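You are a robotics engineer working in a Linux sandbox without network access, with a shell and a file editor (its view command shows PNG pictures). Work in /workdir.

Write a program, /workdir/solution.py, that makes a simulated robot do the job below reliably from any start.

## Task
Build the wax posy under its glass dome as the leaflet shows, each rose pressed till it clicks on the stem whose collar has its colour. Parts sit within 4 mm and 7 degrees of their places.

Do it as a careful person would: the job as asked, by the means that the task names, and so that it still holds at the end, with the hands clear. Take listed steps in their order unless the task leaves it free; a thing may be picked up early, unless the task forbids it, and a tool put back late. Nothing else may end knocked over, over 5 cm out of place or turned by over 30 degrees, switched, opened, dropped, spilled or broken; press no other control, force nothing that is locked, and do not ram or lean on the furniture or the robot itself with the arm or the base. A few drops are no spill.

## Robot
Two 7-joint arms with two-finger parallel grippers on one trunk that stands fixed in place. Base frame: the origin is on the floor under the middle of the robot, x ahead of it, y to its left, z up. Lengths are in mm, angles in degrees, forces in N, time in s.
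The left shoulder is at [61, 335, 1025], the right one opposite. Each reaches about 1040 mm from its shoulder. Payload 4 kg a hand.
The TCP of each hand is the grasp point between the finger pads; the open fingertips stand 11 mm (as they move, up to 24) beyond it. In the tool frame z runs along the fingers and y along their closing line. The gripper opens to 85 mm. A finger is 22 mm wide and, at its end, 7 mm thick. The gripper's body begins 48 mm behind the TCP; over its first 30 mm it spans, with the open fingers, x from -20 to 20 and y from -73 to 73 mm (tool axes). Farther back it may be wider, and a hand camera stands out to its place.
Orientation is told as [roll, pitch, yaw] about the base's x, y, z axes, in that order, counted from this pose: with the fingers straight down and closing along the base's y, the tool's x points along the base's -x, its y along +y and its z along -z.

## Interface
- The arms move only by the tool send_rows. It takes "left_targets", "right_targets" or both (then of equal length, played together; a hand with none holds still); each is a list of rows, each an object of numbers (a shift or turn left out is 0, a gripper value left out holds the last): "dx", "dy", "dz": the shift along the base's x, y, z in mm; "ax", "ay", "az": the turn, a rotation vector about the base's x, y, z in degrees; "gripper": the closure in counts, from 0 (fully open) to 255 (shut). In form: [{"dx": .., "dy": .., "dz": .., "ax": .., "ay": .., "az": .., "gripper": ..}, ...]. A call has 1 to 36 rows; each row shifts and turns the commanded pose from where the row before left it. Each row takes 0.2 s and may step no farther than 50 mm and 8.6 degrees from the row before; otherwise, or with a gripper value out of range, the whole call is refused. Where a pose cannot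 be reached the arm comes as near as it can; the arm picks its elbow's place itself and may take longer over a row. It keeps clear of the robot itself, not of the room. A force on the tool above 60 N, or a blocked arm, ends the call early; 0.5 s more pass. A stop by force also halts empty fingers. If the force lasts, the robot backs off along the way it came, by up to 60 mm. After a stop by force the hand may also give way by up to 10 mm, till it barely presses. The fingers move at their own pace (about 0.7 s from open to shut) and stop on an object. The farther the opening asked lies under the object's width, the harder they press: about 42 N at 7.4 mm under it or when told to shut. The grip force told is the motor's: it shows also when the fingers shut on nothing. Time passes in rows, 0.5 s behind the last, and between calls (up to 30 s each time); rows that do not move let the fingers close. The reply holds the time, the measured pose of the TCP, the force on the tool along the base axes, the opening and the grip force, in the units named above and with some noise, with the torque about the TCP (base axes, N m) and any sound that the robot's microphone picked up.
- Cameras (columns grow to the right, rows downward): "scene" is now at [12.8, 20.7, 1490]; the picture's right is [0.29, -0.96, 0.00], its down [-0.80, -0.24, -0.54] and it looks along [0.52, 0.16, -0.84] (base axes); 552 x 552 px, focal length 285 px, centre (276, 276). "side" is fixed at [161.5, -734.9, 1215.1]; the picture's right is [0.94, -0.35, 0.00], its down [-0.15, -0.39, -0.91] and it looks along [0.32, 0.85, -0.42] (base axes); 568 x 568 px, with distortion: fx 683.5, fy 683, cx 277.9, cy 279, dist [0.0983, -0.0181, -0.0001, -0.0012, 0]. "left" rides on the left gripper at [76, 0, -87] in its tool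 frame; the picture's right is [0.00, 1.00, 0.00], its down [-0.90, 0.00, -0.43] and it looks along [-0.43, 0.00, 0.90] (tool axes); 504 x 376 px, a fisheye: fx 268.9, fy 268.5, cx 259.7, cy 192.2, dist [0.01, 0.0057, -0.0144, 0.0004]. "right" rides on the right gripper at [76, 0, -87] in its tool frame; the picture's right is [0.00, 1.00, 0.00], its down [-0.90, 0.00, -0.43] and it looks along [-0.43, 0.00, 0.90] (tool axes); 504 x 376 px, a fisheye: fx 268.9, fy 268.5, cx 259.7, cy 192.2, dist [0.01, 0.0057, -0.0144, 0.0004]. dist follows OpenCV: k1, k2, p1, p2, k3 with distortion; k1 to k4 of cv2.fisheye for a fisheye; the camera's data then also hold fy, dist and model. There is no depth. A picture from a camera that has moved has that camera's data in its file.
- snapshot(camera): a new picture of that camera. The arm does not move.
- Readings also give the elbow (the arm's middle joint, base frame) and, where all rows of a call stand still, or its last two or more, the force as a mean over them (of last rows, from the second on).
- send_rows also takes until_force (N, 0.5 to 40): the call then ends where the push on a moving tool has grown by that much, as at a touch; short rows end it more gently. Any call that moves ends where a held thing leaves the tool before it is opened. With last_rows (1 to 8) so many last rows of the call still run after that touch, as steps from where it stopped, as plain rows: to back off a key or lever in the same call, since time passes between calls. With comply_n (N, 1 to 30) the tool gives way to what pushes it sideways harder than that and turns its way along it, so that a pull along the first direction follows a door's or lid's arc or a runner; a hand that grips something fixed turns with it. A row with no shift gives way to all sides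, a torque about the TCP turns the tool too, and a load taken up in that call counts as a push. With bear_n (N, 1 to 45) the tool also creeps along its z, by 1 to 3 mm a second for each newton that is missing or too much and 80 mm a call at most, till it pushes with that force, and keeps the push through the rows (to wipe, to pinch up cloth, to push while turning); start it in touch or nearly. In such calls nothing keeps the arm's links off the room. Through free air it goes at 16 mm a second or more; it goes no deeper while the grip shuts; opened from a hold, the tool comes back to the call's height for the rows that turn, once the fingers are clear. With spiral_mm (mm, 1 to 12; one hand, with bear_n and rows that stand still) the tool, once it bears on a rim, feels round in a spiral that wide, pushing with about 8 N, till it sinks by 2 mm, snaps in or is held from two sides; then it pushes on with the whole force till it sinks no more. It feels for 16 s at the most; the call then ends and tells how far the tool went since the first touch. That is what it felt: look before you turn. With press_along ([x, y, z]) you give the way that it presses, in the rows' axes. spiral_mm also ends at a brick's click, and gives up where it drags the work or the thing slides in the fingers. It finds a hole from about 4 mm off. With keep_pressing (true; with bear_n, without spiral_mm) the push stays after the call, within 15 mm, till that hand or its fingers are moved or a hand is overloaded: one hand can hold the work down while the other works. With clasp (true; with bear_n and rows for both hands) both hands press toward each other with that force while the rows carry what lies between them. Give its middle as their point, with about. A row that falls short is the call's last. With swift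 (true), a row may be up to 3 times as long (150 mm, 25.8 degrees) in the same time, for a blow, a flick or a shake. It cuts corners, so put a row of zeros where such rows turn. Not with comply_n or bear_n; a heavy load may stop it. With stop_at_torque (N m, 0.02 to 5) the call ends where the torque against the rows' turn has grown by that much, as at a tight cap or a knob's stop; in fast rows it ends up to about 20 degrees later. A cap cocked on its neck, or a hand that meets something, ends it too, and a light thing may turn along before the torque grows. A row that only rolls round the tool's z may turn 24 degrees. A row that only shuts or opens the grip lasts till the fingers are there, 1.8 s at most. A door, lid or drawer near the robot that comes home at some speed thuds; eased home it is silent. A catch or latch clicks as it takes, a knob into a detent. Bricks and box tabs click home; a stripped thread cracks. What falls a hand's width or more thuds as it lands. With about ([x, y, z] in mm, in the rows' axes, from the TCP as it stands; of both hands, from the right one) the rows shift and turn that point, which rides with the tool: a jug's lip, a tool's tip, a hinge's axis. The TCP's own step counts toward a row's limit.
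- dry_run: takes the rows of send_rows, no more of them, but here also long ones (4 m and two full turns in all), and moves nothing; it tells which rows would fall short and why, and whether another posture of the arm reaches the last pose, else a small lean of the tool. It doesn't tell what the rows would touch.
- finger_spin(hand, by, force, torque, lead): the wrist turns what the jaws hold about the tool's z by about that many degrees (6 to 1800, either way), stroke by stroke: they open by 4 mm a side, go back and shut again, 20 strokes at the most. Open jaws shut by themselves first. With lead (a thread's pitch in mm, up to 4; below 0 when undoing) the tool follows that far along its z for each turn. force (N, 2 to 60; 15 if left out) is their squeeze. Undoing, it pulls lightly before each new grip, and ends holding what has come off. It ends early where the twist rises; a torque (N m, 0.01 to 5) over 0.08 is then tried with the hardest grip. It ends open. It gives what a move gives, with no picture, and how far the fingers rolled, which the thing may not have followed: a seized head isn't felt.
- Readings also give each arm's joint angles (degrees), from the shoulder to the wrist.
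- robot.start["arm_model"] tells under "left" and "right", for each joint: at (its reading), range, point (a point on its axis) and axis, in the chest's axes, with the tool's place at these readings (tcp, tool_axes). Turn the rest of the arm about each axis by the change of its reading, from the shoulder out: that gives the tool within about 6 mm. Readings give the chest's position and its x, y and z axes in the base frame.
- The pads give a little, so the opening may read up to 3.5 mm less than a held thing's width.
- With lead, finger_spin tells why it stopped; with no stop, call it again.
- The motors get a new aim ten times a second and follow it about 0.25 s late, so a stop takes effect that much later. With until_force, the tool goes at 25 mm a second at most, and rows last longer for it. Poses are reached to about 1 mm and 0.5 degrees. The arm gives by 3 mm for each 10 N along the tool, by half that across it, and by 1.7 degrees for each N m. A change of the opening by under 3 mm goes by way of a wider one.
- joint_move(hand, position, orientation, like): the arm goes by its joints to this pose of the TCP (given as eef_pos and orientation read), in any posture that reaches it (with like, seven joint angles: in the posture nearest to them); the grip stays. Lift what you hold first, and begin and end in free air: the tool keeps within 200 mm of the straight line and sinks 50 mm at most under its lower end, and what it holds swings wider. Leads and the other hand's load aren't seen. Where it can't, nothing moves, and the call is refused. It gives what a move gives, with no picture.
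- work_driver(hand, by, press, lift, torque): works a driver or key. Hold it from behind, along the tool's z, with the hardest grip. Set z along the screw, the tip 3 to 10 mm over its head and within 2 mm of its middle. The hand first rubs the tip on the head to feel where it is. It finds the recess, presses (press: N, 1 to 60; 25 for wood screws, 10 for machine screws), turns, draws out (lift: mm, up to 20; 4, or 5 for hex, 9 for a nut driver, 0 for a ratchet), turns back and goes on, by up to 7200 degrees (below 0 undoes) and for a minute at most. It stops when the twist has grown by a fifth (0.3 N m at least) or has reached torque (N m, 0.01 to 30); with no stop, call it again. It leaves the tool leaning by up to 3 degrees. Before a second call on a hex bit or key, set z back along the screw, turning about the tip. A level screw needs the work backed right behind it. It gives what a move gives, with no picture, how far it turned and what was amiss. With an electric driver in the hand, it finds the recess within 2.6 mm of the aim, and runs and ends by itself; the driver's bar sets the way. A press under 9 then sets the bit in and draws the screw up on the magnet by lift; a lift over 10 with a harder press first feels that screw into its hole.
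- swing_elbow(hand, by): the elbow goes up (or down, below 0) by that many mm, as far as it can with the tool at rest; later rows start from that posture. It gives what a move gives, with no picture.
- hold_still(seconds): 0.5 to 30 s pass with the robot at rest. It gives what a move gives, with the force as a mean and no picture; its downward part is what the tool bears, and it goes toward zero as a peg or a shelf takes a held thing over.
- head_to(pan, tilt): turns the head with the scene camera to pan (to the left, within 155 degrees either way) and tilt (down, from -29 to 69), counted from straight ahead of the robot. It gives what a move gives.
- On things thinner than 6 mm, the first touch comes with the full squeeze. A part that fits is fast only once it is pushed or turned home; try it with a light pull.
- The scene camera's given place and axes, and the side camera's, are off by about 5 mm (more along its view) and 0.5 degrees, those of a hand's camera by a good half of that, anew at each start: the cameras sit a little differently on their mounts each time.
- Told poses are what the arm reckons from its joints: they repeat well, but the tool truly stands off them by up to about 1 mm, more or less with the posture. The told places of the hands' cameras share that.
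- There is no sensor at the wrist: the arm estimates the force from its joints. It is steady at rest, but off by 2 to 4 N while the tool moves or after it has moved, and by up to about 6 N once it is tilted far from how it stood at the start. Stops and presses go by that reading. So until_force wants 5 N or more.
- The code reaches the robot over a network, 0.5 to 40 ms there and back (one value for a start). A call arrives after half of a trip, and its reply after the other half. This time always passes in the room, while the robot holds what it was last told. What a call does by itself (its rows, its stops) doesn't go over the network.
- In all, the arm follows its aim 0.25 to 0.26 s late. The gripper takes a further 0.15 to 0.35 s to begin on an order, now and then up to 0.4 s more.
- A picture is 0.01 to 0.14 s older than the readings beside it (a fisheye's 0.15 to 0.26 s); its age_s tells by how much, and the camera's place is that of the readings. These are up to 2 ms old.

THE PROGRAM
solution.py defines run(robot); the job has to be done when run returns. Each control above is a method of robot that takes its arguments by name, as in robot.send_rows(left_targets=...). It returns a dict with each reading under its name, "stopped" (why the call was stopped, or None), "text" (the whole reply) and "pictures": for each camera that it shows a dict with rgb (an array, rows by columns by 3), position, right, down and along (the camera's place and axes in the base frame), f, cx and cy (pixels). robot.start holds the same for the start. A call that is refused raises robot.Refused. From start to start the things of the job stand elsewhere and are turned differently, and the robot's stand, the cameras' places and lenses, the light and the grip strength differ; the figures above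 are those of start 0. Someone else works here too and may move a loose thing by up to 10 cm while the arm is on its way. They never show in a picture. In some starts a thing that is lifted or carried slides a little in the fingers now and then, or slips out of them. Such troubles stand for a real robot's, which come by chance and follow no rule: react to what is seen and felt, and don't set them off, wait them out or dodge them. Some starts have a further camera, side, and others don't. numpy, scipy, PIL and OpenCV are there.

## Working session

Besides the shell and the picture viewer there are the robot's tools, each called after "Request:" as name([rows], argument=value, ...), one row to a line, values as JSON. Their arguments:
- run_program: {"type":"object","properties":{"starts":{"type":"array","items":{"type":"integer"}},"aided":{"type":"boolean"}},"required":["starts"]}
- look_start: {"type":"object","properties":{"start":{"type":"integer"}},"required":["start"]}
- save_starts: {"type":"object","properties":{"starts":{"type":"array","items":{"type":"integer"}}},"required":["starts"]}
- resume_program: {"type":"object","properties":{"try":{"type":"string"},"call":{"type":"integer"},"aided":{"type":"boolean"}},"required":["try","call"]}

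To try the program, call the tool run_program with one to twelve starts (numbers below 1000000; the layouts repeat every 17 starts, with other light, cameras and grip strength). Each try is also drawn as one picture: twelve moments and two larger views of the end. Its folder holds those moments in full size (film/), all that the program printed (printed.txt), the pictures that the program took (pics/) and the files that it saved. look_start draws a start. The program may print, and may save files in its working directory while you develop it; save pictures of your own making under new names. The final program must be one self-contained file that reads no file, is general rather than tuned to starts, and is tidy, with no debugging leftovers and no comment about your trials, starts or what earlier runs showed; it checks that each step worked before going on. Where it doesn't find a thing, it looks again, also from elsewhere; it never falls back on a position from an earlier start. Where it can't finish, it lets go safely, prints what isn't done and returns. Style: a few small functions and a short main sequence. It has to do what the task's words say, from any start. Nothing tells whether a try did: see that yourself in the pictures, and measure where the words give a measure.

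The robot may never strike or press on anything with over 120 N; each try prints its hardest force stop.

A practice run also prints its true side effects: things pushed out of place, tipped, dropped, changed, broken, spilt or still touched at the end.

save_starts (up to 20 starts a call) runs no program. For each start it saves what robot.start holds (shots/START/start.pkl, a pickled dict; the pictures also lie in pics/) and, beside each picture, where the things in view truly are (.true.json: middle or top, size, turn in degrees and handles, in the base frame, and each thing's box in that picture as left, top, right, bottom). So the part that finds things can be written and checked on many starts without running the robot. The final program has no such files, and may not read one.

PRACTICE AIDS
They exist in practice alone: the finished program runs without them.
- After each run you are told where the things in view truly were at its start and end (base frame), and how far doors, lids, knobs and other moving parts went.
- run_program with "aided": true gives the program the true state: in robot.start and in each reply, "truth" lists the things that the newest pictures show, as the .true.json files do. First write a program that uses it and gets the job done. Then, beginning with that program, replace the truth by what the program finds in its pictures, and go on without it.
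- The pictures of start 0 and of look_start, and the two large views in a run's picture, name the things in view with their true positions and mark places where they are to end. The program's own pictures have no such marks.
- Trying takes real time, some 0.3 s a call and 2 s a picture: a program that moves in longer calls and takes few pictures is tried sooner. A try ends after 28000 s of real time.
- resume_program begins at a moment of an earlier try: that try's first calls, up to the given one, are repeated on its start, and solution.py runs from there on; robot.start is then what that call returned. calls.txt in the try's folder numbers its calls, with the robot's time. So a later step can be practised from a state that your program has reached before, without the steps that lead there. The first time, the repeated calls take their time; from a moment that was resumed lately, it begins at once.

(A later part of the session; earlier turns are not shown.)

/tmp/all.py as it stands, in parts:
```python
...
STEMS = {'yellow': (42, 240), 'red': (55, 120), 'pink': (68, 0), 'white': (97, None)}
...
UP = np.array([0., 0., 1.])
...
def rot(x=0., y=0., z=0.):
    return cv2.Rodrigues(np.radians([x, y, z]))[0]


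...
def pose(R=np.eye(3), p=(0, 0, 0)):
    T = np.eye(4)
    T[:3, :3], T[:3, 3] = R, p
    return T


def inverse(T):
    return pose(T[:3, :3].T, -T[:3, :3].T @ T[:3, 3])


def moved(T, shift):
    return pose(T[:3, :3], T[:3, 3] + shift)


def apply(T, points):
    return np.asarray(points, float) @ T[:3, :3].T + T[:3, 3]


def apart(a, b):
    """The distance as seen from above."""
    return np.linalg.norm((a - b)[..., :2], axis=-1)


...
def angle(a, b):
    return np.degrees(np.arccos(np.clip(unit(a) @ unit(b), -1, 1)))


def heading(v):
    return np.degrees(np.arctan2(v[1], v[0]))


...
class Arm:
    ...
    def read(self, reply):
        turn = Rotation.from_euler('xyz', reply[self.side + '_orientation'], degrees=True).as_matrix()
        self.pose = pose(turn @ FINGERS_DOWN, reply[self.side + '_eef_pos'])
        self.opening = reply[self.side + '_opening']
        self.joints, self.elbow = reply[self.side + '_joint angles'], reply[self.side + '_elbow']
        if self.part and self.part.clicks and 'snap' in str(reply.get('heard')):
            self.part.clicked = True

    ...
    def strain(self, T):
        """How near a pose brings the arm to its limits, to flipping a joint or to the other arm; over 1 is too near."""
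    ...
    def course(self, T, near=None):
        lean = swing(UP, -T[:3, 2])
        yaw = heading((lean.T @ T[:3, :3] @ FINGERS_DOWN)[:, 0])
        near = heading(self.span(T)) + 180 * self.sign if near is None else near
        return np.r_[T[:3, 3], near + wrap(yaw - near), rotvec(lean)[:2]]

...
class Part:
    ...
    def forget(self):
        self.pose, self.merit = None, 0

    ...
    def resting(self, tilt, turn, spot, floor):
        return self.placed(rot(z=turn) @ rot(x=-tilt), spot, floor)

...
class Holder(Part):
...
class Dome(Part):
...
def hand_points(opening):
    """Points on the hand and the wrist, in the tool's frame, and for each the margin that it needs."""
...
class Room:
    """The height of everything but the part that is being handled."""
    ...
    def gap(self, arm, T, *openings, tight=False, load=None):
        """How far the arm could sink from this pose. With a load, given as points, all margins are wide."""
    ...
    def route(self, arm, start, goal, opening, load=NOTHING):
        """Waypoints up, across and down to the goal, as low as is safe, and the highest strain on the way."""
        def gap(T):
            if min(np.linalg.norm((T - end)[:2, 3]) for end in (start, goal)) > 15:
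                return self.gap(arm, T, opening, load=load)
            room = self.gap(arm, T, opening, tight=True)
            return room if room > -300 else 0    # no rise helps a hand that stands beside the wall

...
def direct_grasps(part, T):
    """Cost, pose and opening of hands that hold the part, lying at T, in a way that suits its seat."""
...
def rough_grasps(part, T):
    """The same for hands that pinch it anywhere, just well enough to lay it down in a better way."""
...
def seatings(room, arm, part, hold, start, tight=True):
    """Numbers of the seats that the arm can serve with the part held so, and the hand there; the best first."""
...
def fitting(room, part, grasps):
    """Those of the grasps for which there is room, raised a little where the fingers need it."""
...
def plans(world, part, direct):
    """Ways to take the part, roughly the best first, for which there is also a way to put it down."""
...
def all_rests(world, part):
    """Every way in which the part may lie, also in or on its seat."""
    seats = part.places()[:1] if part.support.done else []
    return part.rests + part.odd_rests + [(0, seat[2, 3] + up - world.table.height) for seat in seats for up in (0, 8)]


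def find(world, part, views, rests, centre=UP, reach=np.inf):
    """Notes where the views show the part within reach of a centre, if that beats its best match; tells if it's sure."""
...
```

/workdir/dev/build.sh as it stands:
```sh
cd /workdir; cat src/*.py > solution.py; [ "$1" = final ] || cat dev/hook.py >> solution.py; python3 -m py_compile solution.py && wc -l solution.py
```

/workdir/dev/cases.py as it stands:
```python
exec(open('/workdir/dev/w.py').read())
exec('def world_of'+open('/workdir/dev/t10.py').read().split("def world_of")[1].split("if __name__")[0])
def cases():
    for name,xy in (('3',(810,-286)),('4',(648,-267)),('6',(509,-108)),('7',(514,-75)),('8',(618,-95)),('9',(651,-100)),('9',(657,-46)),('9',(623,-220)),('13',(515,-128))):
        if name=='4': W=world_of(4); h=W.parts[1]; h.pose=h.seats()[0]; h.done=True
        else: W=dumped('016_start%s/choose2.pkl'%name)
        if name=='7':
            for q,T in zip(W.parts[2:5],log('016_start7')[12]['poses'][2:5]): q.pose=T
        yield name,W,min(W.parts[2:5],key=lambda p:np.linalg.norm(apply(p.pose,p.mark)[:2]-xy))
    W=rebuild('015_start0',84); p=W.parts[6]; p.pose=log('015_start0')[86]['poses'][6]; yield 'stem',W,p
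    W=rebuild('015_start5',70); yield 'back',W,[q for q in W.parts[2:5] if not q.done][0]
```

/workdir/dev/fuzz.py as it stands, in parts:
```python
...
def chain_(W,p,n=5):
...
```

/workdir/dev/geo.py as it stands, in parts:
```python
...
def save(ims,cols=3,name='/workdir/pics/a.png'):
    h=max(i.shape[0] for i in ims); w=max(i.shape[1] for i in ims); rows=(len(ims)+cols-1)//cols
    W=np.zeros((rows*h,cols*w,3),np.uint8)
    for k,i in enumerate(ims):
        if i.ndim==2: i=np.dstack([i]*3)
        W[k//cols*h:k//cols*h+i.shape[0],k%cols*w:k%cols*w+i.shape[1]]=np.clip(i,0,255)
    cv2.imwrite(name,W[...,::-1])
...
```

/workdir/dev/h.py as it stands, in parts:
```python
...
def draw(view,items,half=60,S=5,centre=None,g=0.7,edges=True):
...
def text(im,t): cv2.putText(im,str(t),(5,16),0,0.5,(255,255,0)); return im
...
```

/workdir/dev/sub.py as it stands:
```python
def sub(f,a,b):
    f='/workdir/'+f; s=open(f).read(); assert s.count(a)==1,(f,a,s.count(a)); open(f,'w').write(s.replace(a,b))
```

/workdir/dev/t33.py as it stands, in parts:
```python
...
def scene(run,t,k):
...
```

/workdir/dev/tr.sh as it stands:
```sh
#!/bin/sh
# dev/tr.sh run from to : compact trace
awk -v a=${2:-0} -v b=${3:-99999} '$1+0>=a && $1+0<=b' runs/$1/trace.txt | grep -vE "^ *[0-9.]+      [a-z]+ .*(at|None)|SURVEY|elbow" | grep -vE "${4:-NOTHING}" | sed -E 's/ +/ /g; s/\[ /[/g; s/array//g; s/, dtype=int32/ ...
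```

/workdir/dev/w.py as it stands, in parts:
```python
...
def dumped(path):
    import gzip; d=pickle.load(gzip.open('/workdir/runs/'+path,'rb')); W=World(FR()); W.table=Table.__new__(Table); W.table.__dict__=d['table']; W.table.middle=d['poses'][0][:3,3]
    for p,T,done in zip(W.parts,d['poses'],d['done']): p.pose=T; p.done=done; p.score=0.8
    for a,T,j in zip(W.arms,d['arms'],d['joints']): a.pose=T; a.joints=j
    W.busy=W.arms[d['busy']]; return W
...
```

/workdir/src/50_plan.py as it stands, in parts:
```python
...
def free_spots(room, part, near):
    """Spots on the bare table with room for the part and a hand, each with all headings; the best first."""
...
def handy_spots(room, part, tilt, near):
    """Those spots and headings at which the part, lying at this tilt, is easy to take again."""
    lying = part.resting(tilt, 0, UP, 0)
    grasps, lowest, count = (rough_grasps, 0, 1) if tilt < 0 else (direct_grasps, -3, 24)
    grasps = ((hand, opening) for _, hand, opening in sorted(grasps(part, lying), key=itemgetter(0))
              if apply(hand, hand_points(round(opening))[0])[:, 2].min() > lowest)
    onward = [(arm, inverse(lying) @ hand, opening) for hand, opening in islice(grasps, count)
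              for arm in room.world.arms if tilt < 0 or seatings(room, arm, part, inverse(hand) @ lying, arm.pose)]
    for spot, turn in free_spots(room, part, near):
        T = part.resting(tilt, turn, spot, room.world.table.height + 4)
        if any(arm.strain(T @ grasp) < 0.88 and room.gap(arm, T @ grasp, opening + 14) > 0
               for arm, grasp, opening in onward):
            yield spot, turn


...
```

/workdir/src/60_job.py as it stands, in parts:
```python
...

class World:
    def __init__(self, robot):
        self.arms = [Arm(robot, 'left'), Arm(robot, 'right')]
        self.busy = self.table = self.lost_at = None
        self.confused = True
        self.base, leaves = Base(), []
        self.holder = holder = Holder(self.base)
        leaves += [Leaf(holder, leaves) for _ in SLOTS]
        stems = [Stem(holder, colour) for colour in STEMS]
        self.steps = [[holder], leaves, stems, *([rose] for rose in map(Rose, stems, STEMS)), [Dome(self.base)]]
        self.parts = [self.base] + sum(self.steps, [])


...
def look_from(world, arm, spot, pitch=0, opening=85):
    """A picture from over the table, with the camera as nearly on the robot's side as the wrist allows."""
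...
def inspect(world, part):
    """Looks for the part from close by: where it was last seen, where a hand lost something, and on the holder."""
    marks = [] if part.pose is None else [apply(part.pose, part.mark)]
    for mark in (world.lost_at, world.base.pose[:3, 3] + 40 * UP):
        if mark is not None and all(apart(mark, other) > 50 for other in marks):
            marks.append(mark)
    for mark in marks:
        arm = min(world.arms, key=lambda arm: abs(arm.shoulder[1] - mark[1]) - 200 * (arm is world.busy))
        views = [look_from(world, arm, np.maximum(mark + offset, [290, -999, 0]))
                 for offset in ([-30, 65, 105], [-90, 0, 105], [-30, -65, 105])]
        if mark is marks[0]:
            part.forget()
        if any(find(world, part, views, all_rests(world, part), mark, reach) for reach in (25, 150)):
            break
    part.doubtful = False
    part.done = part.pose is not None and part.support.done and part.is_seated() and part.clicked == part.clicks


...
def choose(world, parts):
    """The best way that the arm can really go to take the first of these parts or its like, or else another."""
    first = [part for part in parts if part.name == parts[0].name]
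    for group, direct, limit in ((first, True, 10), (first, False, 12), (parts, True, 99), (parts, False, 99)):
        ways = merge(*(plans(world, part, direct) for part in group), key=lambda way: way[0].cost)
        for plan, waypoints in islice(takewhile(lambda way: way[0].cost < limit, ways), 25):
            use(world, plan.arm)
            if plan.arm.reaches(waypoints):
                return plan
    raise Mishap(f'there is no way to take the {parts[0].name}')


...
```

```bash
cd /workdir; cat > dev/nat.py <<'P'
import glob,re,sys
n=0
for f in sorted(sum((glob.glob('/workdir/runs/%s*/trace.txt'%a) for a in sys.argv[1:]),[])):
    n+=1; inj=-99; tk=None; plan=''
    for l in open(f):
        m=re.match(r'\s*([\d.]+) (.*)',l)
        if not m: continue
        t=float(m[1]); s=re.sub(r'\s+',' ',m[2])
        if 'INJECT' in s: inj=t
        if 'PLAN' in s: plan=s[:75]
        if 'take True' in s: tk=t
        if 'MISHAP' in s and ('no longer' in s or 'left the tool' in s) and t-inj>8:
            print(f.split('/')[-2],t,'%.0fs after take'%(t-tk),plan,'->',re.search(r'\(\[(.*?)\]',s)[1][:24] if '([' in s else '')
print(n)
P
python3 dev/nat.py 019 020 021 022 023 024 025
```

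```text
020_start1 166.9 7s after take PLAN 2 leaf left direct cost 7.2 [527.4 -12.6 768.1 82.8 -28.8 3.6] open 36 -> 459.4, 66.2, 897.9, 59.7
020_start2 363.3 5s after take PLAN 5 leaf right ROUGH cost 1.7 [ 640.6 -219.9 767.9 -75. 0. 0. ] open 36  ->  640.3, -219.1, 858.8, -
020_start2 622.4 2s after take PLAN 9 red stem right direct cost 0.4 [ 560.1 -159. 809.7 -75. -19.3 -5.2]  ->  559.3, -159.4, 945.1, -
020_start2 872.1 18s after take PLAN 12 red stem left direct cost 6.9 [431.9 224.3 759.7 80.3 -58.2 9.9] op -> 522.7, 64.9, 822.7, 43.7
020_start7 492.4 6s after take PLAN 4 leaf right direct cost 5.7 [ 327.2 182.9 764.6 -181.7 -1.1 -37. ] op -> 431.2, 105.1, 905.2, -89
020_start7 966.8 5s after take PLAN 9 leaf left ROUGH cost 30.0 [494.3 -72.3 774.3 45. -21.2 21.2] open 59 -> 520.9, -75.5, 789.6, 101
020_start7 968.1 6s after take PLAN 9 leaf left ROUGH cost 30.0 [494.3 -72.3 774.3 45. -21.2 21.2] open 59 -> 521.7, -75.2, 793.9, 101
020_start7 969.5 7s after take PLAN 9 leaf left ROUGH cost 30.0 [494.3 -72.3 774.3 45. -21.2 21.2] open 59 -> 521.5, -75.1, 793.4, 101
020_start7 970.8 9s after take PLAN 9 leaf left ROUGH cost 30.0 [494.3 -72.3 774.3 45. -21.2 21.2] open 59 -> 521.6, -75.2, 793.5, 101
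020_start7 972.2 10s after take PLAN 9 leaf left ROUGH cost 30.0 [494.3 -72.3 774.3 45. -21.2 21.2] open 59 -> 521.6, -75.2, 793.5, 101
020_start7 973.6 11s after take PLAN 9 leaf left ROUGH cost 30.0 [494.3 -72.3 774.3 45. -21.2 21.2] open 59 -> 521.6, -75.1, 793.5, 101
021_start1 322.0 11s after take PLAN 4 leaf right ROUGH cost 2.2 [ 411.4 -235.7 768.2 -75. 0. 0. ] open 36  -> 339.4, 179.8, 793.6, -1.
021_start2 533.7 2s after take PLAN 9 pink stem right direct cost 0.3 [ 563.4 -131.3 824.3 -255. 19.3 5.2] ->  561.2, -131.2, 985.6, -
021_start7 651.5 2s after take PLAN 10 red stem left direct cost 1.2 [ 451.7 -109.1 810.3 255. -19.3 5.2]  ->  450.7, -109.2, 943.8, 2
022_start28 532.1 4s after take PLAN 7 leaf left ROUGH cost 29.7 [561.8 39.7 762.8 75. 29. -7.8] open 60 le -> 563.2, 40.4, 881.3, 75.3
022_start29 287.1 6s after take PLAN 4 leaf left direct cost 3.7 [422.1 258.3 763. 239.6 38.8 -22.8] open 3 -> 424.6, 94.1, 905.5, 192.
022_start29 1061.7 2s after take PLAN 14 white stem right direct cost 0.4 [ 456.9 -198.9 852.9 -75. -19.3 -5 ->  456.7, -197.4, 940. , -
022_start31 1319.3 27s after take PLAN 18 white rose right direct cost 4.2 [ 480. 123.6 764.7 -216.6 -37.2 -4 -> 633.1, 146.3, 788.8, 0.2
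023_start36 118.9 1s after take PLAN 1 holder right direct cost 1.2 [418.7 199.5 785.1 -14.8 0. 0. ] open 2 -> 419.8, 198.2, 863.7, -14
023_start40 603.4 2s after take PLAN 9 yellow stem left direct cost 1.1 [458. -65. 797.7 225. -14.1 14.1] o -> 459.3, -64.7, 903.4, 224
023_start42 460.5 21s after take PLAN 5 leaf left direct cost 3.9 [369.2 168.2 762.8 271. 45. 0.8] open 36 l -> 509.3, 69.7, 820.3, 57.7
023_start47 254.8 21s after take PLAN 3 leaf right ROUGH cost 1.3 [ 424.8 -322.1 768.6 -180. 0. 15. ] open 3 -> 399.5, 121.2, 767.4, -62
023_start47 466.4 9s after take PLAN 4 leaf left ROUGH cost 6.2 [ 504.4 -122.6 771.5 -1.6 -12.1 -14.8] open -> 335.9, 89.7, 851.5, 122.
023_start48 580.6 6s after take PLAN 10 yellow rose right direct cost 0.5 [ 616.1 -312.4 778.6 -90. -20. 0. ->  599.9, -161.4, 894.2, -
024_start51 905.9 50s after take PLAN 13 red rose right direct cost 0.5 [ 338. 12.1 777.5 -195. 5.2 19.3] op ->  430.7, 127.1, 849.7, -2
024_start51 1818.4 58s after take PLAN 19 red rose right direct cost 0.4 [307.1 63.9 777.5 -45. -14.1 -14.1]  -> 426.8, 123.2, 846.9, -28
024_start54 603.1 2s after take PLAN 8 pink stem left direct cost 1.3 [616.1 -94.4 824.1 270. -20. -0. ] op -> 610.7, -92.7, 985.7, 269
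024_start54 857.7 5s after take PLAN 11 pink stem left ROUGH cost 6.0 [490. 241.5 765.5 90. 0. 0. ] open 22 -> 459.9, 299.6, 793.3, 86.
024_start55 844.2 21s after take PLAN 13 red rose right direct cost 0.4 [ 336.7 -27.2 779.1 -195. 5.2 19.3]  ->  435.3, 78.3, 849.9, -24
024_start56 392.7 2s after take PLAN 5 leaf right direct cost 4.2 [ 294.4 89.5 764.2 -179.5 0.4 -45. ] open ->  293.6, 89.8, 904.6, -17
024_start59 509.6 16s after take PLAN 5 leaf right direct cost 5.1 [ 348.9 132.1 764.9 -243.5 -33.1 -16.5] o -> 511. , 29.2, 836. , -57.
025_start24 1188.7 2s after take PLAN 21 dome left direct cost 1.7 [491.6 270.6 930.5 90. -0. 0. ] open 35 l ->  492.6, 269.4, 1076.2, 8
025_start26 693.9 2s after take PLAN 10 red stem right direct cost 0.3 [ 564.1 -149.4 811.4 -75. -19.3 -5.2 ->  562.6, -149.2, 940.1, -
55
```

```bash
cd /workdir; cat > dev/t35.py <<'P'
exec(open('/workdir/dev/t33.py').read().split("if __name__")[0])
pic=[]
for run,t,k in (('025_start26',1050,11),('025_start41',1025,12),('025_start41',990,12)):
    W,p,V,tr=scene(run,t,k)
    p.forget(); t0=time.time(); find(W,p,V,all_rests(W,p),np.array(tr['centre']),70)
    print(run,p.name,'truth',tr['centre'],tr['tilt'],tr['yaw'],'found',None if p.pose is None else (apply(p.pose,(0,0,p.corners[:,2].max()/2)),round(angle(p.pose[:3,2],UP)),round(heading(p.pose[:3,2])),round(p.score,2)),'%.0fs'%(time.time()-t0))
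    pic+=[text(draw(v,[(p.shape,p.pose)] if p.pose is not None else [],half=85,S=2,centre=np.array(tr['centre']),edges=False),run) for v in V]
save(pic,3)
P
python3 dev/t35.py
```

```text
025_start26 pink rose truth [560.0, 33.0, 807.0] 168 -54.0 found None 0s
025_start41 white rose truth [523.0, 195.0, 757.0] 180 -144.0 found (array([522.48, 194.01, 756.52]), 180, 159, np.float64(0.73)) 5s
025_start41 white rose truth [523.0, 195.0, 757.0] 180 -144.0 found (array([513.09, 192.34, 764.51]), 95, -173, np.float64(0.61)) 2s
```

View /workdir/pics/a.png

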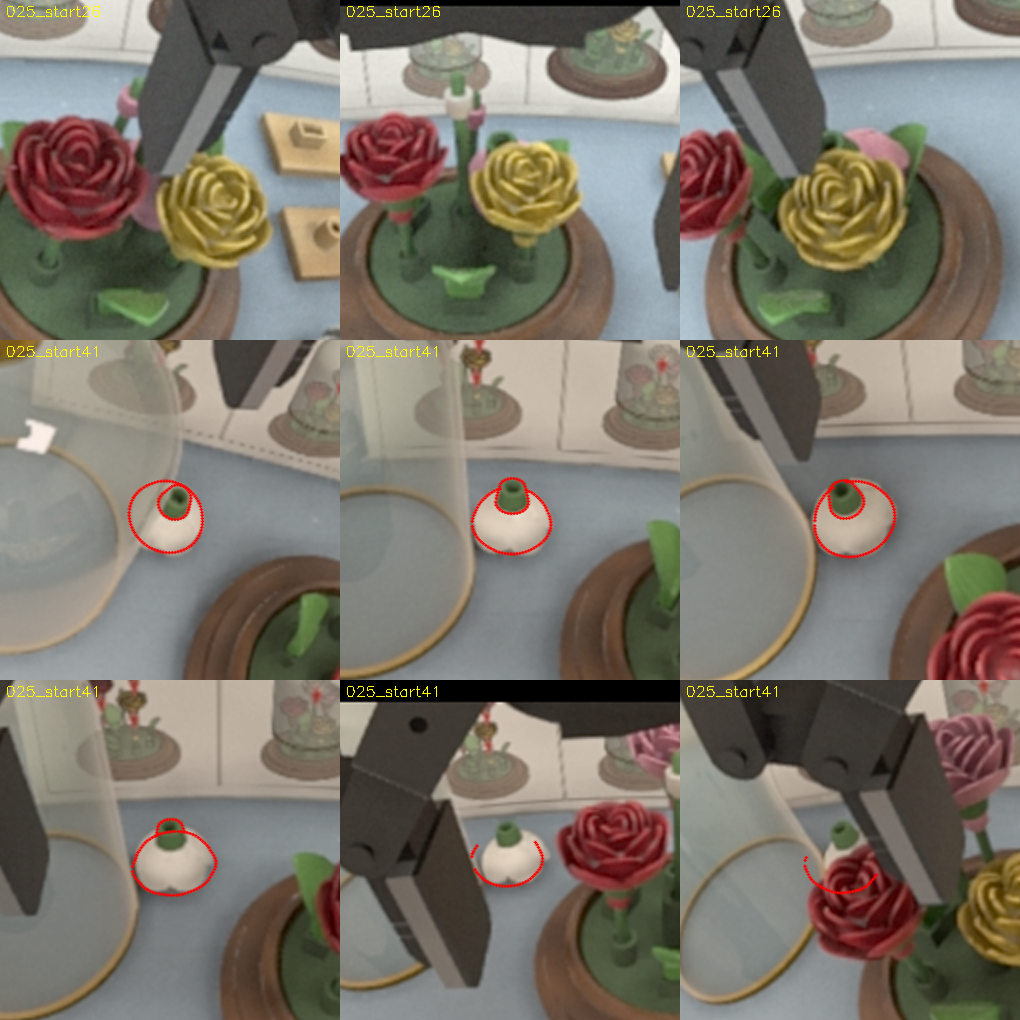

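```bash
cd /workdir; cat > dev/t36.py <<'P'
exec(open('/workdir/dev/t33.py').read().split("if __name__")[0])
def count(W,p):
    room=Room(W,p); G=sorted(rough_grasps(p,p.pose),key=itemgetter(0)); F=sorted(fitting(room,p,G),key=itemgetter(0))
    best=max(room.gap(a,h,o,o-10,tight=True) for c,h,o in G for a in W.arms if a.strain(h)<1)
    t0=time.time(); r=next(plans(W,p,False),None)
    print(p.name,len(G),'fit',len(F),'best gap %.1f'%best,r and (round(r[0].cost,1),r[0].arm.side,r[0].arm.course(r[0].hand).round(),round(r[0].opening),r[1][-1][:3,3].round()),'%.0fs'%(time.time()-t0))
W,p,V,tr=scene('025_start26',1050,11)
for h in (0,60,120,180,240,300):
    R=rot(z=h)@rot(y=168); p.pose=pose(R,np.array(tr['centre'])-R@[0,0,17])
    p.pinches=(0,); count(W,p); p.pinches=(-22,); count(W,p)
W,p,V,tr=scene('025_start41',1025,12)
R=rot(y=180); p.pose=pose(R,np.array(tr['centre'])-R@[0,0,17]); count(W,p); p.pinches=(-22,); count(W,p); p.pinches=(0,)
d=W.parts[-1]; count(W,d); d.pose=None; count(W,p)
P
python3 dev/t36.py
```

```text
pink rose 1152 fit 0 best gap -34.3 None 1s
pink rose 1152 fit 0 best gap -27.6 None 1s
pink rose 1152 fit 0 best gap -35.2 None 1s
pink rose 1152 fit 0 best gap -27.7 None 1s
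pink rose 1152 fit 0 best gap -35.7 None 1s
pink rose 1152 fit 0 best gap -28.5 None 1s
pink rose 1152 fit 0 best gap -36.8 None 1s
pink rose 1152 fit 0 best gap -22.9 None 1s
pink rose 1152 fit 0 best gap -36.8 None 1s
pink rose 1152 fit 0 best gap -27.7 None 1s
pink rose 1152 fit 0 best gap -35.2 None 1s
pink rose 1152 fit 0 best gap -29.8 None 1s
white rose 1152 fit 0 best gap -16.0 None 1s
white rose 1152 fit 0 best gap -5.7 None 1s
dome 1152 fit 1016 best gap 170.0 (np.float64(0.7), 'left', array([492., 271., 936.,  90.,   0.,   0.]), 33, array([370., 390., 937.])) 3s
white rose 1152 fit 210 best gap 1.7 (np.float64(8.8), 'left', array([523., 195., 766.,  90.,  15.,  -0.]), 52, array([370., 255., 772.])) 3s
```

```bash
cd /workdir; cat > /tmp/e.py <<'P'
exec(open('/workdir/dev/sub.py').read())
sub('src/60_job.py','''        self.holder = holder = Holder(self.base)
''','''        self.holder = holder = Holder(self.base)
        self.dome = Dome(self.base)
''')
sub('src/60_job.py','''*([rose] for rose in map(Rose, stems, STEMS)), [Dome(self.base)]]''','''*([rose] for rose in map(Rose, stems, STEMS)), [self.dome]]''')
sub('src/60_job.py','''    """The best way that the arm can really go to take the first of these parts or its like, or else another."""
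    first = [part for part in parts if part.name == parts[0].name]
    for group, direct, limit in ((first, True, 10), (first, False, 12), (parts, True, 99), (parts, False, 99)):
''','''    """The best way to take the first of these parts or its like, else another, else the dome if it stands in the way."""
    first = [part for part in parts if part.name == parts[0].name]
    tries = [(first, True, 10), (first, False, 12), (parts, True, 99), (parts, False, 99)]
    if world.dome.pose is not None and apart(world.dome.pose[:3, 3], parts[0].pose[:3, 3]) < 150:
        tries.append(([world.dome], False, 99))
    for group, direct, limit in tries:
''')
sub('src/60_job.py','''    for mark in marks:
        arm = min(world.arms, key=lambda arm: abs(arm.shoulder[1] - mark[1]) - 200 * (arm is world.busy))
        views = [look_from(world, arm, np.maximum(mark + offset, [290, -999, 0]))
                 for offset in ([-30, 65, 105], [-90, 0, 105], [-30, -65, 105])]
        if mark is marks[0]:
            part.forget()
''','''    for number, (offsets, mark) in enumerate(product((ASLANT, OVERHEAD), marks)):
        arm = min(world.arms, key=lambda arm: abs(arm.shoulder[1] - mark[1]) - 200 * (arm is world.busy))
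        views = [look_from(world, arm, np.maximum(mark + offset, [290, -999, 0])) for offset in offsets]
        if number == 0:
            part.forget()
''')
sub('src/60_job.py','''class World:
''','''# Where a hand stands, from a spot, to look at it closely.
ASLANT, OVERHEAD = ((-30, 65, 105), (-90, 0, 105), (-30, -65, 105)), ((50, -70, 115), (90, 0, 115), (50, 70, 115))


class World:
''')
P
python3 /tmp/e.py; grep -n "P_DROP" dev/hook.py
```

```text
5:MAX_MISHAPS, MAX_T, STOP_AT, P_DROP = 8, 2600, None, 0.12
89:        if not hasattr(p, 'drop'): p.drop = p.name != 'dome' and rng.random() < P_DROP and int(rng.uniform(3, 32))
```

```bash
cd /workdir; W=175 dev/tr.sh 025_start33 415 900 'look|still True|SURVEY|elbow' | cut -c1-175 | head -70
```

```text
 417.9 INJECT carry yellow stem [490.5 27.5 903.1 194.5 -5.5 19.1]
 419.1 reply {'heard': 'thud'}
 420.2 MISHAP the yellow stem is no longer held send<send<grip (([490.5, 27.5, 903.1, 194.5, -5.5, 19.1]), ([39, 48, 25, 66, -30, 87, -26]))
 522.3 INSPECT yellow stem score 0.54 at [485.2 -19.1 768.7] tilt 112 ERR [-1.8 -17.1 0.7] tt 117 yaw 177.0 cpu 4
 522.3 PLAN 8 yellow stem right ROUGH cost 1.8 [484.8 -20. 784.8 -105. 0. 0. ] open 22 lean 112 cpu 5.9
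 546.4 take True opening 9.6 F [-2.0, 0.8, -2.1]
 560.5 feel left 0.2 of 13 xy [-0.1 -0.2] steps [2.6 2.9 2.2 2.5 2.3 2.4 2.5 2.8 2.6 1.7] Fz [-3 -3 0]
 563.0 laid down [399.2 192.2 835.9 -90.8 25.6 -0.9]
 585.7 INSPECT yellow stem score 0.70 at [403.7 223.4 745. ] tilt 87 ERR [-0.3 -0.6 1. ] tt 85 yaw 176.0 cpu 2
 585.7 PLAN 9 yellow stem left ROUGH cost 3.9 [403.2 214.1 766.1 90. 15. -0. ] open 22 lean 72 cpu 5.7
 606.3 take True opening 9.6 F [-1.7, 1.3, 0.0]
 618.5 feel left 0.2 of 13 xy [-0.1 -0.4] steps [2.3 2. 2.5 3.5 1.9 2.4 2.7 3.1 2.1 2.1] Fz [0 -1 0]
 620.9 laid down [369.7 269.5 837.5 92.8 14.6 0.5]
 635.8 INSPECT yellow stem score 0.71 at [370.6 278.5 743.9] tilt 86 ERR [0.6 -0.5 -0.1] tt 85 yaw -179.0 cpu 2
 635.8 PLAN 10 yellow stem left ROUGH cost 6.9 [371. 269.2 766.1 90. 15. -0. ] open 22 lean 71 cpu 4.3
 655.2 take True opening 9.6 F [-0.2, 0.5, -1.2]
 667.4 feel left 0.1 of 13 xy [-0.3 -0.4] steps [2.7 2.6 2.5 2.5 2.4 2.8 2.1 2.6 2.3 3. ] Fz [0 0 0]
 669.9 laid down [368.5 328.9 839.1 87.3 15.4 -0.2]
 684.5 INSPECT yellow stem score 0.72 at [369.2 337.1 745. ] tilt 87 ERR [0.2 0.1 1. ] tt 85 yaw 176.0 cpu 1
 684.5 PLAN 11 yellow stem left ROUGH cost 5.1 [368.8 328.1 765.3 90. 0. 0. ] open 22 lean 87 cpu 4.2
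 703.2 take True opening 9.6 F [-0.8, 0.7, -0.3]
 716.5 feel left -1.0 of 13 xy [0.1 0.2] steps [3.2 2.4 2.5 2.2 2.2 2.6 2.4 2.7 3.1 2.1 1.6] Fz [0 0 -1]
 719.0 laid down [460. 210.7 834.2 61.7 -0. -0.1]
 733.1 INSPECT yellow stem score 0.69 at [463.3 218.6 745. ] tilt 87 ERR [-0.7 -0.4 1. ] tt 85 yaw 151.0 cpu 1
 733.1 PLAN 12 yellow stem left ROUGH cost 2.9 [459.2 210.6 765.3 60. 0. 0. ] open 22 lean 87 cpu 4.6
 751.6 take True opening 9.6 F [-0.4, 1.2, -0.2]
 766.1 feel left -0.1 of 13 xy [0.2 0. ] steps [2.5 2.5 2.5 2.5 2.8 2.3 2.3 2.7 2.3 2.3] Fz [-1 -1 -1]
 768.5 laid down [370.6 420.2 836.9 86.8 0. 0. ]
 782.5 INSPECT yellow stem score 0.72 at [370.6 429. 745. ] tilt 87 ERR [-0.4 -0. 1. ] tt 85 yaw 176.0 cpu 2
 782.5 PLAN 13 yellow stem left ROUGH cost 4.3 [370.2 420.3 766.1 90. -15. 0. ] open 22 lean 102 cpu 4.2
 801.4 take True opening 9.6 F [-1.0, 1.5, -0.8]
 822.8 feel left 0.2 of 13 xy [0.5 -0.4] steps [3.3 2. 2.5 2.7 2.6 2.4 2.2 2.3 2.8 2.7] Fz [-1 -1 -1]
 825.2 laid down [640.4 419.5 837.5 272.4 15.2 0.2]
 843.8 INSPECT yellow stem score 0.73 at [641.2 411.5 745. ] tilt 87 ERR [0.2 -0.5 1. ] tt 85 yaw 2.0 cpu 2
 843.8 PLAN 14 yellow stem left ROUGH cost 2.1 [640.9 420.5 765.3 90. 0. 0. ] open 22 lean 87 cpu 4.0
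 862.7 take True opening 9.6 F [-0.4, -0.3, -1.6]
 874.7 feel left -0.1 of 13 xy [0.2 -0.2] steps [2.5 2.3 2.4 2.6 3.2 2.2 2.3 2.5 2.5 2.3] Fz [0 -1 -2]
 877.1 laid down [669.6 359.4 835.9 88.4 -0.2 -0.2]
 891.0 INSPECT yellow stem score 0.72 at [670. 349.3 745. ] tilt 87 ERR [-0. 0.3 1. ] tt 85 yaw -1.0 cpu 2
 891.0 PLAN 15 yellow stem left ROUGH cost 2.3 [670.5 358.3 765.3 90. 0. 0. ] open 22 lean 87 cpu 4.1
```

```bash
cd /workdir; W=175 dev/tr.sh 025_start24 550 900 'look|still True|SURVEY|elbow' | cut -c1-175 | head -50
```

```text
 552.2 take True opening 22.8 F [-0.8, 1.9, 4.9]
 556.9 INJECT carry leaf [432.5 154.2 903.7 68.1 7. -10.7]
 559.1 MISHAP the leaf is no longer held send<send<grip (([432.4, 155. , 903.5, 68.1, 6.9, -10.8]), ([23, 21, -13, 111, 23, 45, 59]))
 653.3 INSPECT leaf score 0.93 at [410.4 195. 748.5] tilt 116 yaw -139 ERR [-2.6 -0. 0.5] tt 115 yaw -138.0 cpu 2
 653.3 PLAN 8 leaf left ROUGH cost 24.8 [424.8 179.8 767.1 135. 21.2 21.2] open 28 lean 146 cpu 8.3
 678.5 take True opening 15.1 F [-1.7, 0.0, -0.7]
 692.1 feel left -0.1 of 11 xy [0.9 -0.3] steps [1.9 3. 2.1 3.2 2.2 2.4 2.8 2.1 2.9 2.1] Fz [0 -1 -1]
 694.5 laid down [341.7 302. 838.9 93.1 31.1 3. ]
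 708.7 INSPECT leaf score 0.95 at [338.4 322.5 751. ] tilt 115 yaw -179 ERR [-3.6 0.5 3. ] tt 115 yaw -179.0 cpu 2
 708.7 PLAN 9 leaf left ROUGH cost 18.3 [338.5 296.9 766.6 90. 45. -0. ] open 27 lean 160 cpu 11.4
 732.5 take False opening 27.5 F [-3.1, -0.9, -1.1]
 732.5 PLAN 10 leaf left ROUGH cost 18.7 [340.3 286.3 763.5 270. 60. -0. ] open 27 lean 175 cpu 12.0
 753.4 take False opening 27.5 F [-5.4, -0.5, -2.2]
 753.4 PLAN 11 leaf left ROUGH cost 19.3 [340.4 297. 766.6 270. 45. -0. ] open 27 lean 160 cpu 11.7
 775.8 take True opening 12.1 F [-3.2, -1.6, -0.4]
 796.9 feel left -0.3 of 11 xy [-0.5 -0.7] steps [3.1 2.4 2.7 2. 3.1 2. 2.8 2.4 2.5 2.7] Fz [-2 -2 -1]
 799.5 laid down [369.9 389.9 858.1 91.1 59.8 1.2]
 814.8 INSPECT leaf score 0.93 at [368.5 391.4 744.5] tilt 73 yaw 0 ERR [-1.5 -0.6 1.5] tt 73 yaw 1.0 cpu 1
 814.8 PLAN 12 leaf left direct cost 3.1 [368.4 411.1 765.2 90.5 -37. -0.3] open 36 lean 36 cpu 0.0
 831.3 take True opening 22.8 F [0.1, 1.3, 1.6]
 839.4 refresh holder share 0.77 presence 0.82 moved [-0.9 -0.3 -0. ] at [449.4 99.6 773.8] tilt 0 yaw 0 ERR [-0.6 0.6 -0.2] tt 0 yaw 30.0
 839.4 hold share 0.94 moved [-0.2 0. 3.4] [-0.4 -0.9 -0.4] at [469.6 135.4 875. ] tilt 1 yaw -29 ERR [-0.4 0.4 1. ] tt 2 yaw -28.0
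 841.7 refresh holder share 0.78 presence 0.82 moved [0.2 0.5 0.3] at [449.6 100.1 774.1] tilt 0 yaw 0 ERR [-0.4 1.1 0.1] tt 0 yaw 30.0
 848.4 feel left 0.4 of 11 xy [0.4 -0.5] steps [2.3 2.4 2.5 2.6 2.5 1.6] Fz [-1 -1 1]
 851.3 refresh leaf share 0.67 presence 1.00 moved [0.3 0.2 -0.1] at [469.4 134.2 787.7] tilt 3 yaw -30 ERR [-0.6 0.2 0.7] tt 4 yaw -30.0
 866.0 INSPECT yellow stem score 0.71 at [446.8 -34.8 772.3] tilt 0 ERR [-2.2 -0.8 1.3] tt 0 yaw -90.0 cpu 1
 889.6 INSPECT red stem score 0.67 at [449.7 -114.5 778.8] tilt 0 ERR [0.7 -0.5 1.8] tt 0 yaw -90.0 cpu 2
 889.6 PLAN 13 yellow stem right direct cost 0.5 [443.6 -29.3 798.6 -60. -17.3 -10. ] open 23 lean 20 cpu 0.3
```

```bash
cd /workdir; sh dev/build.sh; grep -h "PLAN 1[5-7]" runs/025_start33/trace.txt | cut -c1-150; cat > dev/t37.py <<'P'
exec(open('/workdir/dev/t33.py').read().split("if __name__")[0])
for n in range(9,17):
    W=dumped('025_start33/choose%d.pkl'%n); p=W.parts[5]; room=Room(W,p)
    G=sorted(direct_grasps(p,p.pose),key=itemgetter(0)); F=sorted(fitting(room,p,G),key=itemgetter(0))
    r=next(plans(W,p,True),None)
    print(n,p.pose[:3,3].round(),'tilt %.0f head %.0f'%(angle(p.pose[:3,2],UP),heading(p.pose[:3,2])),len(G),'fit',len(F),r and (round(r[0].cost,1),r[0].arm.side))
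    for c,h,o in G:
        if n in (9,12): print('     c %.1f lean %.0f o %.0f'%(c,angle(-h[:3,2],p.pose[:3,2]),o),[(round(a.strain(h),2),round(room.gap(a,h,o,o-10,tight=True),1),len(seatings(room,a,p,inverse(h)@p.pose,h))) for a in W.arms])
P
python3 dev/t37.py
```

```text
1637 solution.py
 891.0 PLAN 15 yellow stem left ROUGH cost 2.3 [670.5 358.3 765.3  90.    0.    0. ] open 22 lean 87 cpu 4.1
 955.0 PLAN 16 yellow stem right direct cost 7.7 [ 537.3  212.9  760.8 -179.8    0.2  -59. ] open 23 lean 28 cpu 0.2
 996.5 PLAN 17 red stem right direct cost 0.9 [ 517.4 -173.6  810.8  -90.   -20.     0. ] open 23 lean 20 cpu 0.2
9 [405. 244. 744.] tilt 87 head -93 12 fit 4 (np.float64(19.2), 'left')
     c 1.2 lean 28 o 23 [(np.float64(0.84), np.float64(-31.3), 8), (np.float64(1.52), np.float64(-31.3), 8)]
     c 2.2 lean 28 o 23 [(np.float64(0.83), np.float64(-27.4), 4), (np.float64(1.52), np.float64(-27.4), 7)]
     c 3.8 lean 36 o 23 [(np.float64(0.82), np.float64(-15.7), 2), (np.float64(1.44), np.float64(-15.7), 5)]
     c 4.0 lean 44 o 23 [(np.float64(0.81), np.float64(-4.9), 0), (np.float64(1.3), np.float64(-4.9), 0)]
     c 4.2 lean 28 o 18 [(np.float64(0.84), np.float64(-31.3), 8), (np.float64(1.52), np.float64(-31.3), 8)]
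     c 4.8 lean 36 o 23 [(np.float64(0.82), np.float64(-7.1), 1), (np.float64(1.43), np.float64(-7.1), 0)]
     c 5.0 lean 44 o 23 [(np.float64(0.81), np.float64(-1.8), 0), (np.float64(1.29), np.float64(-1.8), 0)]
     c 5.2 lean 28 o 18 [(np.float64(0.83), np.float64(-27.4), 4), (np.float64(1.52), np.float64(-27.4), 7)]
     c 6.8 lean 36 o 18 [(np.float64(0.82), np.float64(-15.7), 2), (np.float64(1.44), np.float64(-15.7), 5)]
     c 7.0 lean 44 o 18 [(np.float64(0.81), np.float64(-4.9), 0), (np.float64(1.3), np.float64(-4.9), 0)]
     c 7.8 lean 36 o 18 [(np.float64(0.82), np.float64(-7.1), 1), (np.float64(1.43), np.float64(-7.1), 0)]
     c 8.0 lean 44 o 18 [(np.float64(0.81), np.float64(-1.8), 0), (np.float64(1.29), np.float64(-1.8), 0)]
10 [370. 299. 742.] tilt 86 head -87 12 fit 6 (np.float64(10.3), 'left')
11 [370. 358. 744.] tilt 87 head -92 12 fit 10 (np.float64(18.8), 'left')
12 [473. 237. 744.] tilt 87 head -117 12 fit 8 (np.float64(18.2), 'left')
     c 1.2 lean 28 o 23 [(np.float64(0.71), np.float64(-15.2), 8), (np.float64(2.0), np.float64(-15.2), 8)]
     c 2.2 lean 28 o 23 [(np.float64(0.71), np.float64(-10.7), 4), (np.float64(1.99), np.float64(-10.7), 7)]
     c 3.8 lean 36 o 23 [(np.float64(0.69), np.float64(-5.4), 2), (np.float64(1.78), np.float64(-5.4), 5)]
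     c 4.0 lean 44 o 23 [(np.float64(0.67), np.float64(-4.9), 0), (np.float64(1.52), np.float64(-4.9), 0)]
     c 4.2 lean 28 o 18 [(np.float64(0.71), np.float64(-15.2), 8), (np.float64(2.0), np.float64(-15.2), 8)]
     c 4.8 lean 36 o 23 [(np.float64(0.69), np.float64(-1.8), 1), (np.float64(1.77), np.float64(-1.8), 0)]
     c 5.0 lean 44 o 23 [(np.float64(0.67), np.float64(-1.8), 0), (np.float64(1.51), np.float64(-1.8), 0)]
     c 5.2 lean 28 o 18 [(np.float64(0.71), np.float64(-10.7), 4), (np.float64(1.99), np.float64(-10.7), 7)]
     c 6.8 lean 36 o 18 [(np.float64(0.69), np.float64(-5.3), 2), (np.float64(1.78), np.float64(-5.3), 5)]
     c 7.0 lean 44 o 18 [(np.float64(0.67), np.float64(-4.9), 0), (np.float64(1.52), np.float64(-4.9), 0)]
     c 7.8 lean 36 o 18 [(np.float64(0.69), np.float64(-1.8), 1), (np.float64(1.77), np.float64(-1.8), 0)]
     c 8.0 lean 44 o 18 [(np.float64(0.67), np.float64(-1.8), 0), (np.float64(1.51), np.float64(-1.8), 0)]
13 [372. 450. 744.] tilt 87 head -92 12 fit 10 (np.float64(19.9), 'left')
14 [642. 391. 744.] tilt 87 head 92 12 fit 8 (np.float64(17.9), 'left')
15 [669. 328. 744.] tilt 87 head 87 12 fit 10 (np.float64(18.6), 'left')
16 [581. 213. 744.] tilt 87 head -180 12 fit 10 (np.float64(7.7), 'right')
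```

```bash
cd /workdir; cat dev/fuzz.py; cat dev/t22.py | head -40
```

```text
# random landings on flat ground: can the planner bring the part to its seat?
exec(open('/workdir/dev/w.py').read())
import re
def stages():
    out=[]
    for run in sorted(os.listdir('/workdir/runs')):
        if run[:3] in ('021','023'):
            seen=set()
            for l in open('/workdir/runs/%s/trace.txt'%run):
                m=re.search(r'PLAN (\d+) (.*) (left|right) direct',l)
                if m and m[2] not in ('holder','dome'): out.append((run,int(m[1]),m[2]))
    return out
def land(W,p,rng):
    room=Room(W,p); a,b=p.pose[:3,3],W.base.pose[:3,3]
    for _ in range(500):
        spot=a+(b-a)*rng.random()+rng.normal(0,70,3)
        tilt=rng.choice({'l':[73,-115],'m':[87],'e':[60,60,180]}['l' if p.name=='leaf' else p.name[-1]])
        floor=room.relief[cells(spot)]
        if floor>W.table.height+11 or floor<W.table.height-1: continue
        T=p.resting(tilt,rng.uniform(0,360),spot,floor); C=apply(T,p.corners); C=np.vstack([C,(C+C.mean(0))/2,C.mean(0)])
        if (C[:,2]>room.relief[cells(C)]-0.5).all() and room.relief[cells(C.mean(0))]==floor and W.table.holds(C).all() and (floor>W.table.height+1 or W.table.bare[cells(C.mean(0))]): return tilt,T
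def first_plan(W,p):
    for direct,limit in ((True,10),(False,12),(True,99),(False,99)):
        got=next(takewhile(lambda w:w[0].cost<limit,plans(W,p,direct)),None)
        if got: return got
def chain_(W,p,n=5):
    out=[]
    for k in range(n):
        got=first_plan(W,p)
        if not got: return out+['NONE']
        pl,way=got; hold=inverse(pl.hand)@p.pose; T=way[-1]@hold
        out.append('%s%s%.0f'%(pl.arm.side[0],'d' if pl.direct else 'R',pl.cost))
        if pl.direct: return out
        W.busy=pl.arm; pl.arm.pose=moved(way[-1],70*UP); p.laid_at.append(apply(T,p.mark))
        if p.name=='leaf': p.pose=p.resting(73 if T[2,1]<0.3 else -115,heading(T[:3,0]),apply(T,p.mark),W.table.height)
        else: p.pose=p.resting(87 if 'stem' in p.name else 0 if T[2,2]>0.97 else 60,heading(T[:3,2])-90,apply(T,p.mark),W.table.height)
    return out+['LOOP']
def case(seed):
    rng=np.random.default_rng(seed); run,k,name=ST[rng.integers(len(ST))]
    W=dumped('%s/choose%d.pkl'%(run,k)); p=[q for q in W.parts if q.name==name and not q.done and q.pose is not None][0]
    got=land(W,p,rng)
    if got: p.pose=got[1]; return run,k,W,p,got[0]
ST=stages()
if __name__=='__main__':
    for seed in (map(int,sys.argv[2:]) if sys.argv[1]=='s' else range(int(sys.argv[1]),int(sys.argv[2]))):
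        c=case(seed)
        if not c: continue
        run,k,W,p,tilt=c; t0=time.time(); at=apply(p.pose,p.mark).round()
        print(seed,run,k,p.name,tilt,at,' '.join(chain_(W,p)),'%.0fs'%(time.time()-t0),flush=True)
exec(open('/workdir/dev/cases.py').read())
def chainplan(W,p,n=4):
    for k in range(n):
        t0=time.time(); got=None
        for direct in (True,False):
            got=next(plans(W,p,direct),None)
            if got: break
        if not got: print('  none'); return
        pl,way=got; hold=inverse(pl.hand)@p.pose; T=way[-1]@hold
        print('  ',pl.arm.side,'direct' if direct else 'rough','%.1f'%pl.cost,pl.arm.course(pl.hand).round(),'open %.0f'%pl.opening,'->',pl.arm.course(way[-1]).round(),'tilt %.0f y.z %.2f'%(angle(T[:3,2],UP),T[2,1]),'%.1fs'%(time.time()-t0),flush=True)
        if direct: return
        W.busy=pl.arm; pl.arm.pose=moved(way[-1],70*UP)
        tilt=87 if 'stem' in p.name else 73 if T[2,1]<0 else -115
        p.pose=p.resting(tilt,heading(T[:3,2])-90 if 'stem' in p.name else heading(T[:3,0]),apply(T,p.mark),W.table.height)
if __name__=='__main__':
    W=dumped('017_start7/choose11.pkl'); print('stem7'); chainplan(W,W.parts[6])
    for name,W,p in cases(): print(name); chainplan(W,p)
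```

```bash
cd /workdir; cat > /tmp/e.py <<'P'
exec(open('/workdir/dev/sub.py').read())
sub('src/50_plan.py','''    onward = [(arm, inverse(lying) @ hand, opening) for hand, opening in islice(grasps, count)
              for arm in room.world.arms if tilt < 0 or seatings(room, arm, part, inverse(hand) @ lying, arm.pose)]
    for spot, turn in free_spots(room, part, near):
        T = part.resting(tilt, turn, spot, room.world.table.height + 4)
        if any(arm.strain(T @ grasp) < 0.88 and room.gap(arm, T @ grasp, opening + 14) > 0
               for arm, grasp, opening in onward):
            yield spot, turn
''','''    grasps = [(inverse(lying) @ hand, opening) for hand, opening in islice(grasps, count)]
    for tight in (False, True):
        onward = [(arm, grasp, opening) for (grasp, opening), arm in product(grasps, room.world.arms)
                  if tilt < 0 or seatings(room, arm, part, inverse(grasp), arm.pose, tight)]
        for spot, turn in free_spots(room, part, near):
            T = part.resting(tilt, turn, spot, room.world.table.height + 4)
            if any(arm.strain(T @ grasp) < 0.88 and room.gap(arm, T @ grasp, opening + 14) > 0
                   for arm, grasp, opening in onward):
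                yield spot, turn
''')
sub('src/60_job.py','''    tries = [(first, True, 10), (first, False, 12), (parts, True, 99), (parts, False, 99)]
''','''    hops = max(len(part.laid_at) for part in first)
    tries = [(first, True, 10 + 4 * hops), (first, False, 12), (parts, True, 99), (parts, False, 99)]
''')
sub('dev/fuzz.py','((True,10),','((True,10+4*len(p.laid_at)),')
P
python3 /tmp/e.py; sh dev/build.sh; cat > dev/t38.py <<'P'
exec(open('/workdir/dev/fuzz.py').read().split("if __name__")[0])
for n in (8,9,10,12,14):
    W=dumped('025_start33/choose%d.pkl'%n); p=W.parts[5]; t0=time.time(); print(n,chain_(W,p),'%.0fs'%(time.time()-t0),flush=True)
P
python3 dev/t38.py
```

```text
1640 solution.py
8 ['rR2', 'rR2', 'rd7'] 11s
9 ['lR4', 'lR3', 'lR3', 'ld18'] 16s
10 ['lR7', 'lR3', 'lR3', 'ld18'] 15s
12 ['lR3', 'lR3', 'ld18'] 10s
14 ['lR2', 'lR1', 'ld18'] 9s
```

```bash
cd /workdir; cat > dev/t38.py <<'P'
exec(open('/workdir/dev/fuzz.py').read().split("if __name__")[0])
W=dumped('025_start33/choose12.pkl'); p=W.parts[5]
print(chain_(W,p,1), p.pose[:3,3].round(), heading(p.pose[:3,2]))
room=Room(W,p)
G=sorted(direct_grasps(p,p.pose),key=itemgetter(0))
for c,h,o in G[:7]:
    print('c %.1f lean %.0f o %.0f'%(c,angle(-h[:3,2],p.pose[:3,2]),o),[(float(round(a.strain(h),2)),float(round(room.gap(a,h,o,o-10,tight=True),1)),len(seatings(room,a,p,inverse(h)@p.pose,h,False)),len(seatings(room,a,p,inverse(h)@p.pose,h))) for a in W.arms], 'low %.1f'%(apply(h,hand_points(round(o))[0])[:,2].min()-W.table.height))
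for cost,a,h,o in sorted(fitting(room,p,G),key=itemgetter(0)):
    hold=inverse(h)@p.pose
    print('%.1f'%cost,a.side,'lean %.0f'%angle(-h[:3,2],p.pose[:3,2]),'o',o,[len(seatings(room,a,p,hold,h,t)) for t in (False,True)],[(round(float(room.route(a,a.pose,moved(h,70*UP),o)[1]),2),round(float(room.route(a,h,moved(g,45*UP),o-7,apply(hold,p.corners))[1]),2)) for *_,g in seatings(room,a,p,hold,h)[:2]])
P
python3 dev/t38.py
```

```text
['lR3', 'LOOP'] [400. 180. 744.] 90.0
c 1.2 lean 28 o 23 [(0.72, -5.8, 5, 8), (1.92, -5.8, 4, 8)] low -5.3
c 2.2 lean 28 o 23 [(0.72, -1.8, 0, 4), (1.9, -1.8, 0, 7)] low -1.4
c 3.8 lean 36 o 23 [(0.81, -5.4, 0, 2), (1.79, -5.4, 0, 5)] low -4.9
c 4.0 lean 44 o 23 [(0.89, -4.9, 0, 0), (1.64, -4.9, 0, 0)] low -4.4
c 4.2 lean 28 o 18 [(0.72, -5.8, 5, 8), (1.92, -5.8, 4, 8)] low -5.4
c 4.8 lean 36 o 23 [(0.82, -1.8, 0, 1), (1.77, -1.8, 0, 0)] low -1.3
c 5.0 lean 44 o 23 [(0.89, -1.8, 0, 0), (1.63, -1.8, 0, 0)] low -1.3
6.1 left lean 28 o 22.6 [0, 4] [(0.77, 0.67), (0.77, 0.85)]
9.1 left lean 28 o 17.6 [0, 4] [(0.77, 0.67), (0.77, 0.85)]
9.2 left lean 36 o 22.6 [0, 1] [(0.77, 0.84)]
10.1 left lean 44 o 22.6 [0, 2] [(0.77, 0.82), (0.77, 0.71)]
12.2 left lean 36 o 17.6 [0, 1] [(0.77, 0.84)]
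13.2 left lean 44 o 17.6 [0, 2] [(0.77, 0.82), (0.77, 0.71)]
19.6 left lean 44 o 22.6 [1, 2] [(0.76, 0.81), (0.76, 0.7)]
20.9 left lean 36 o 22.6 [1, 2] [(0.76, 0.83), (0.76, 0.67)]
22.6 left lean 44 o 17.6 [1, 2] [(0.76, 0.81), (0.76, 0.7)]
23.9 left lean 36 o 17.6 [1, 2] [(0.76, 0.83), (0.76, 0.67)]
```

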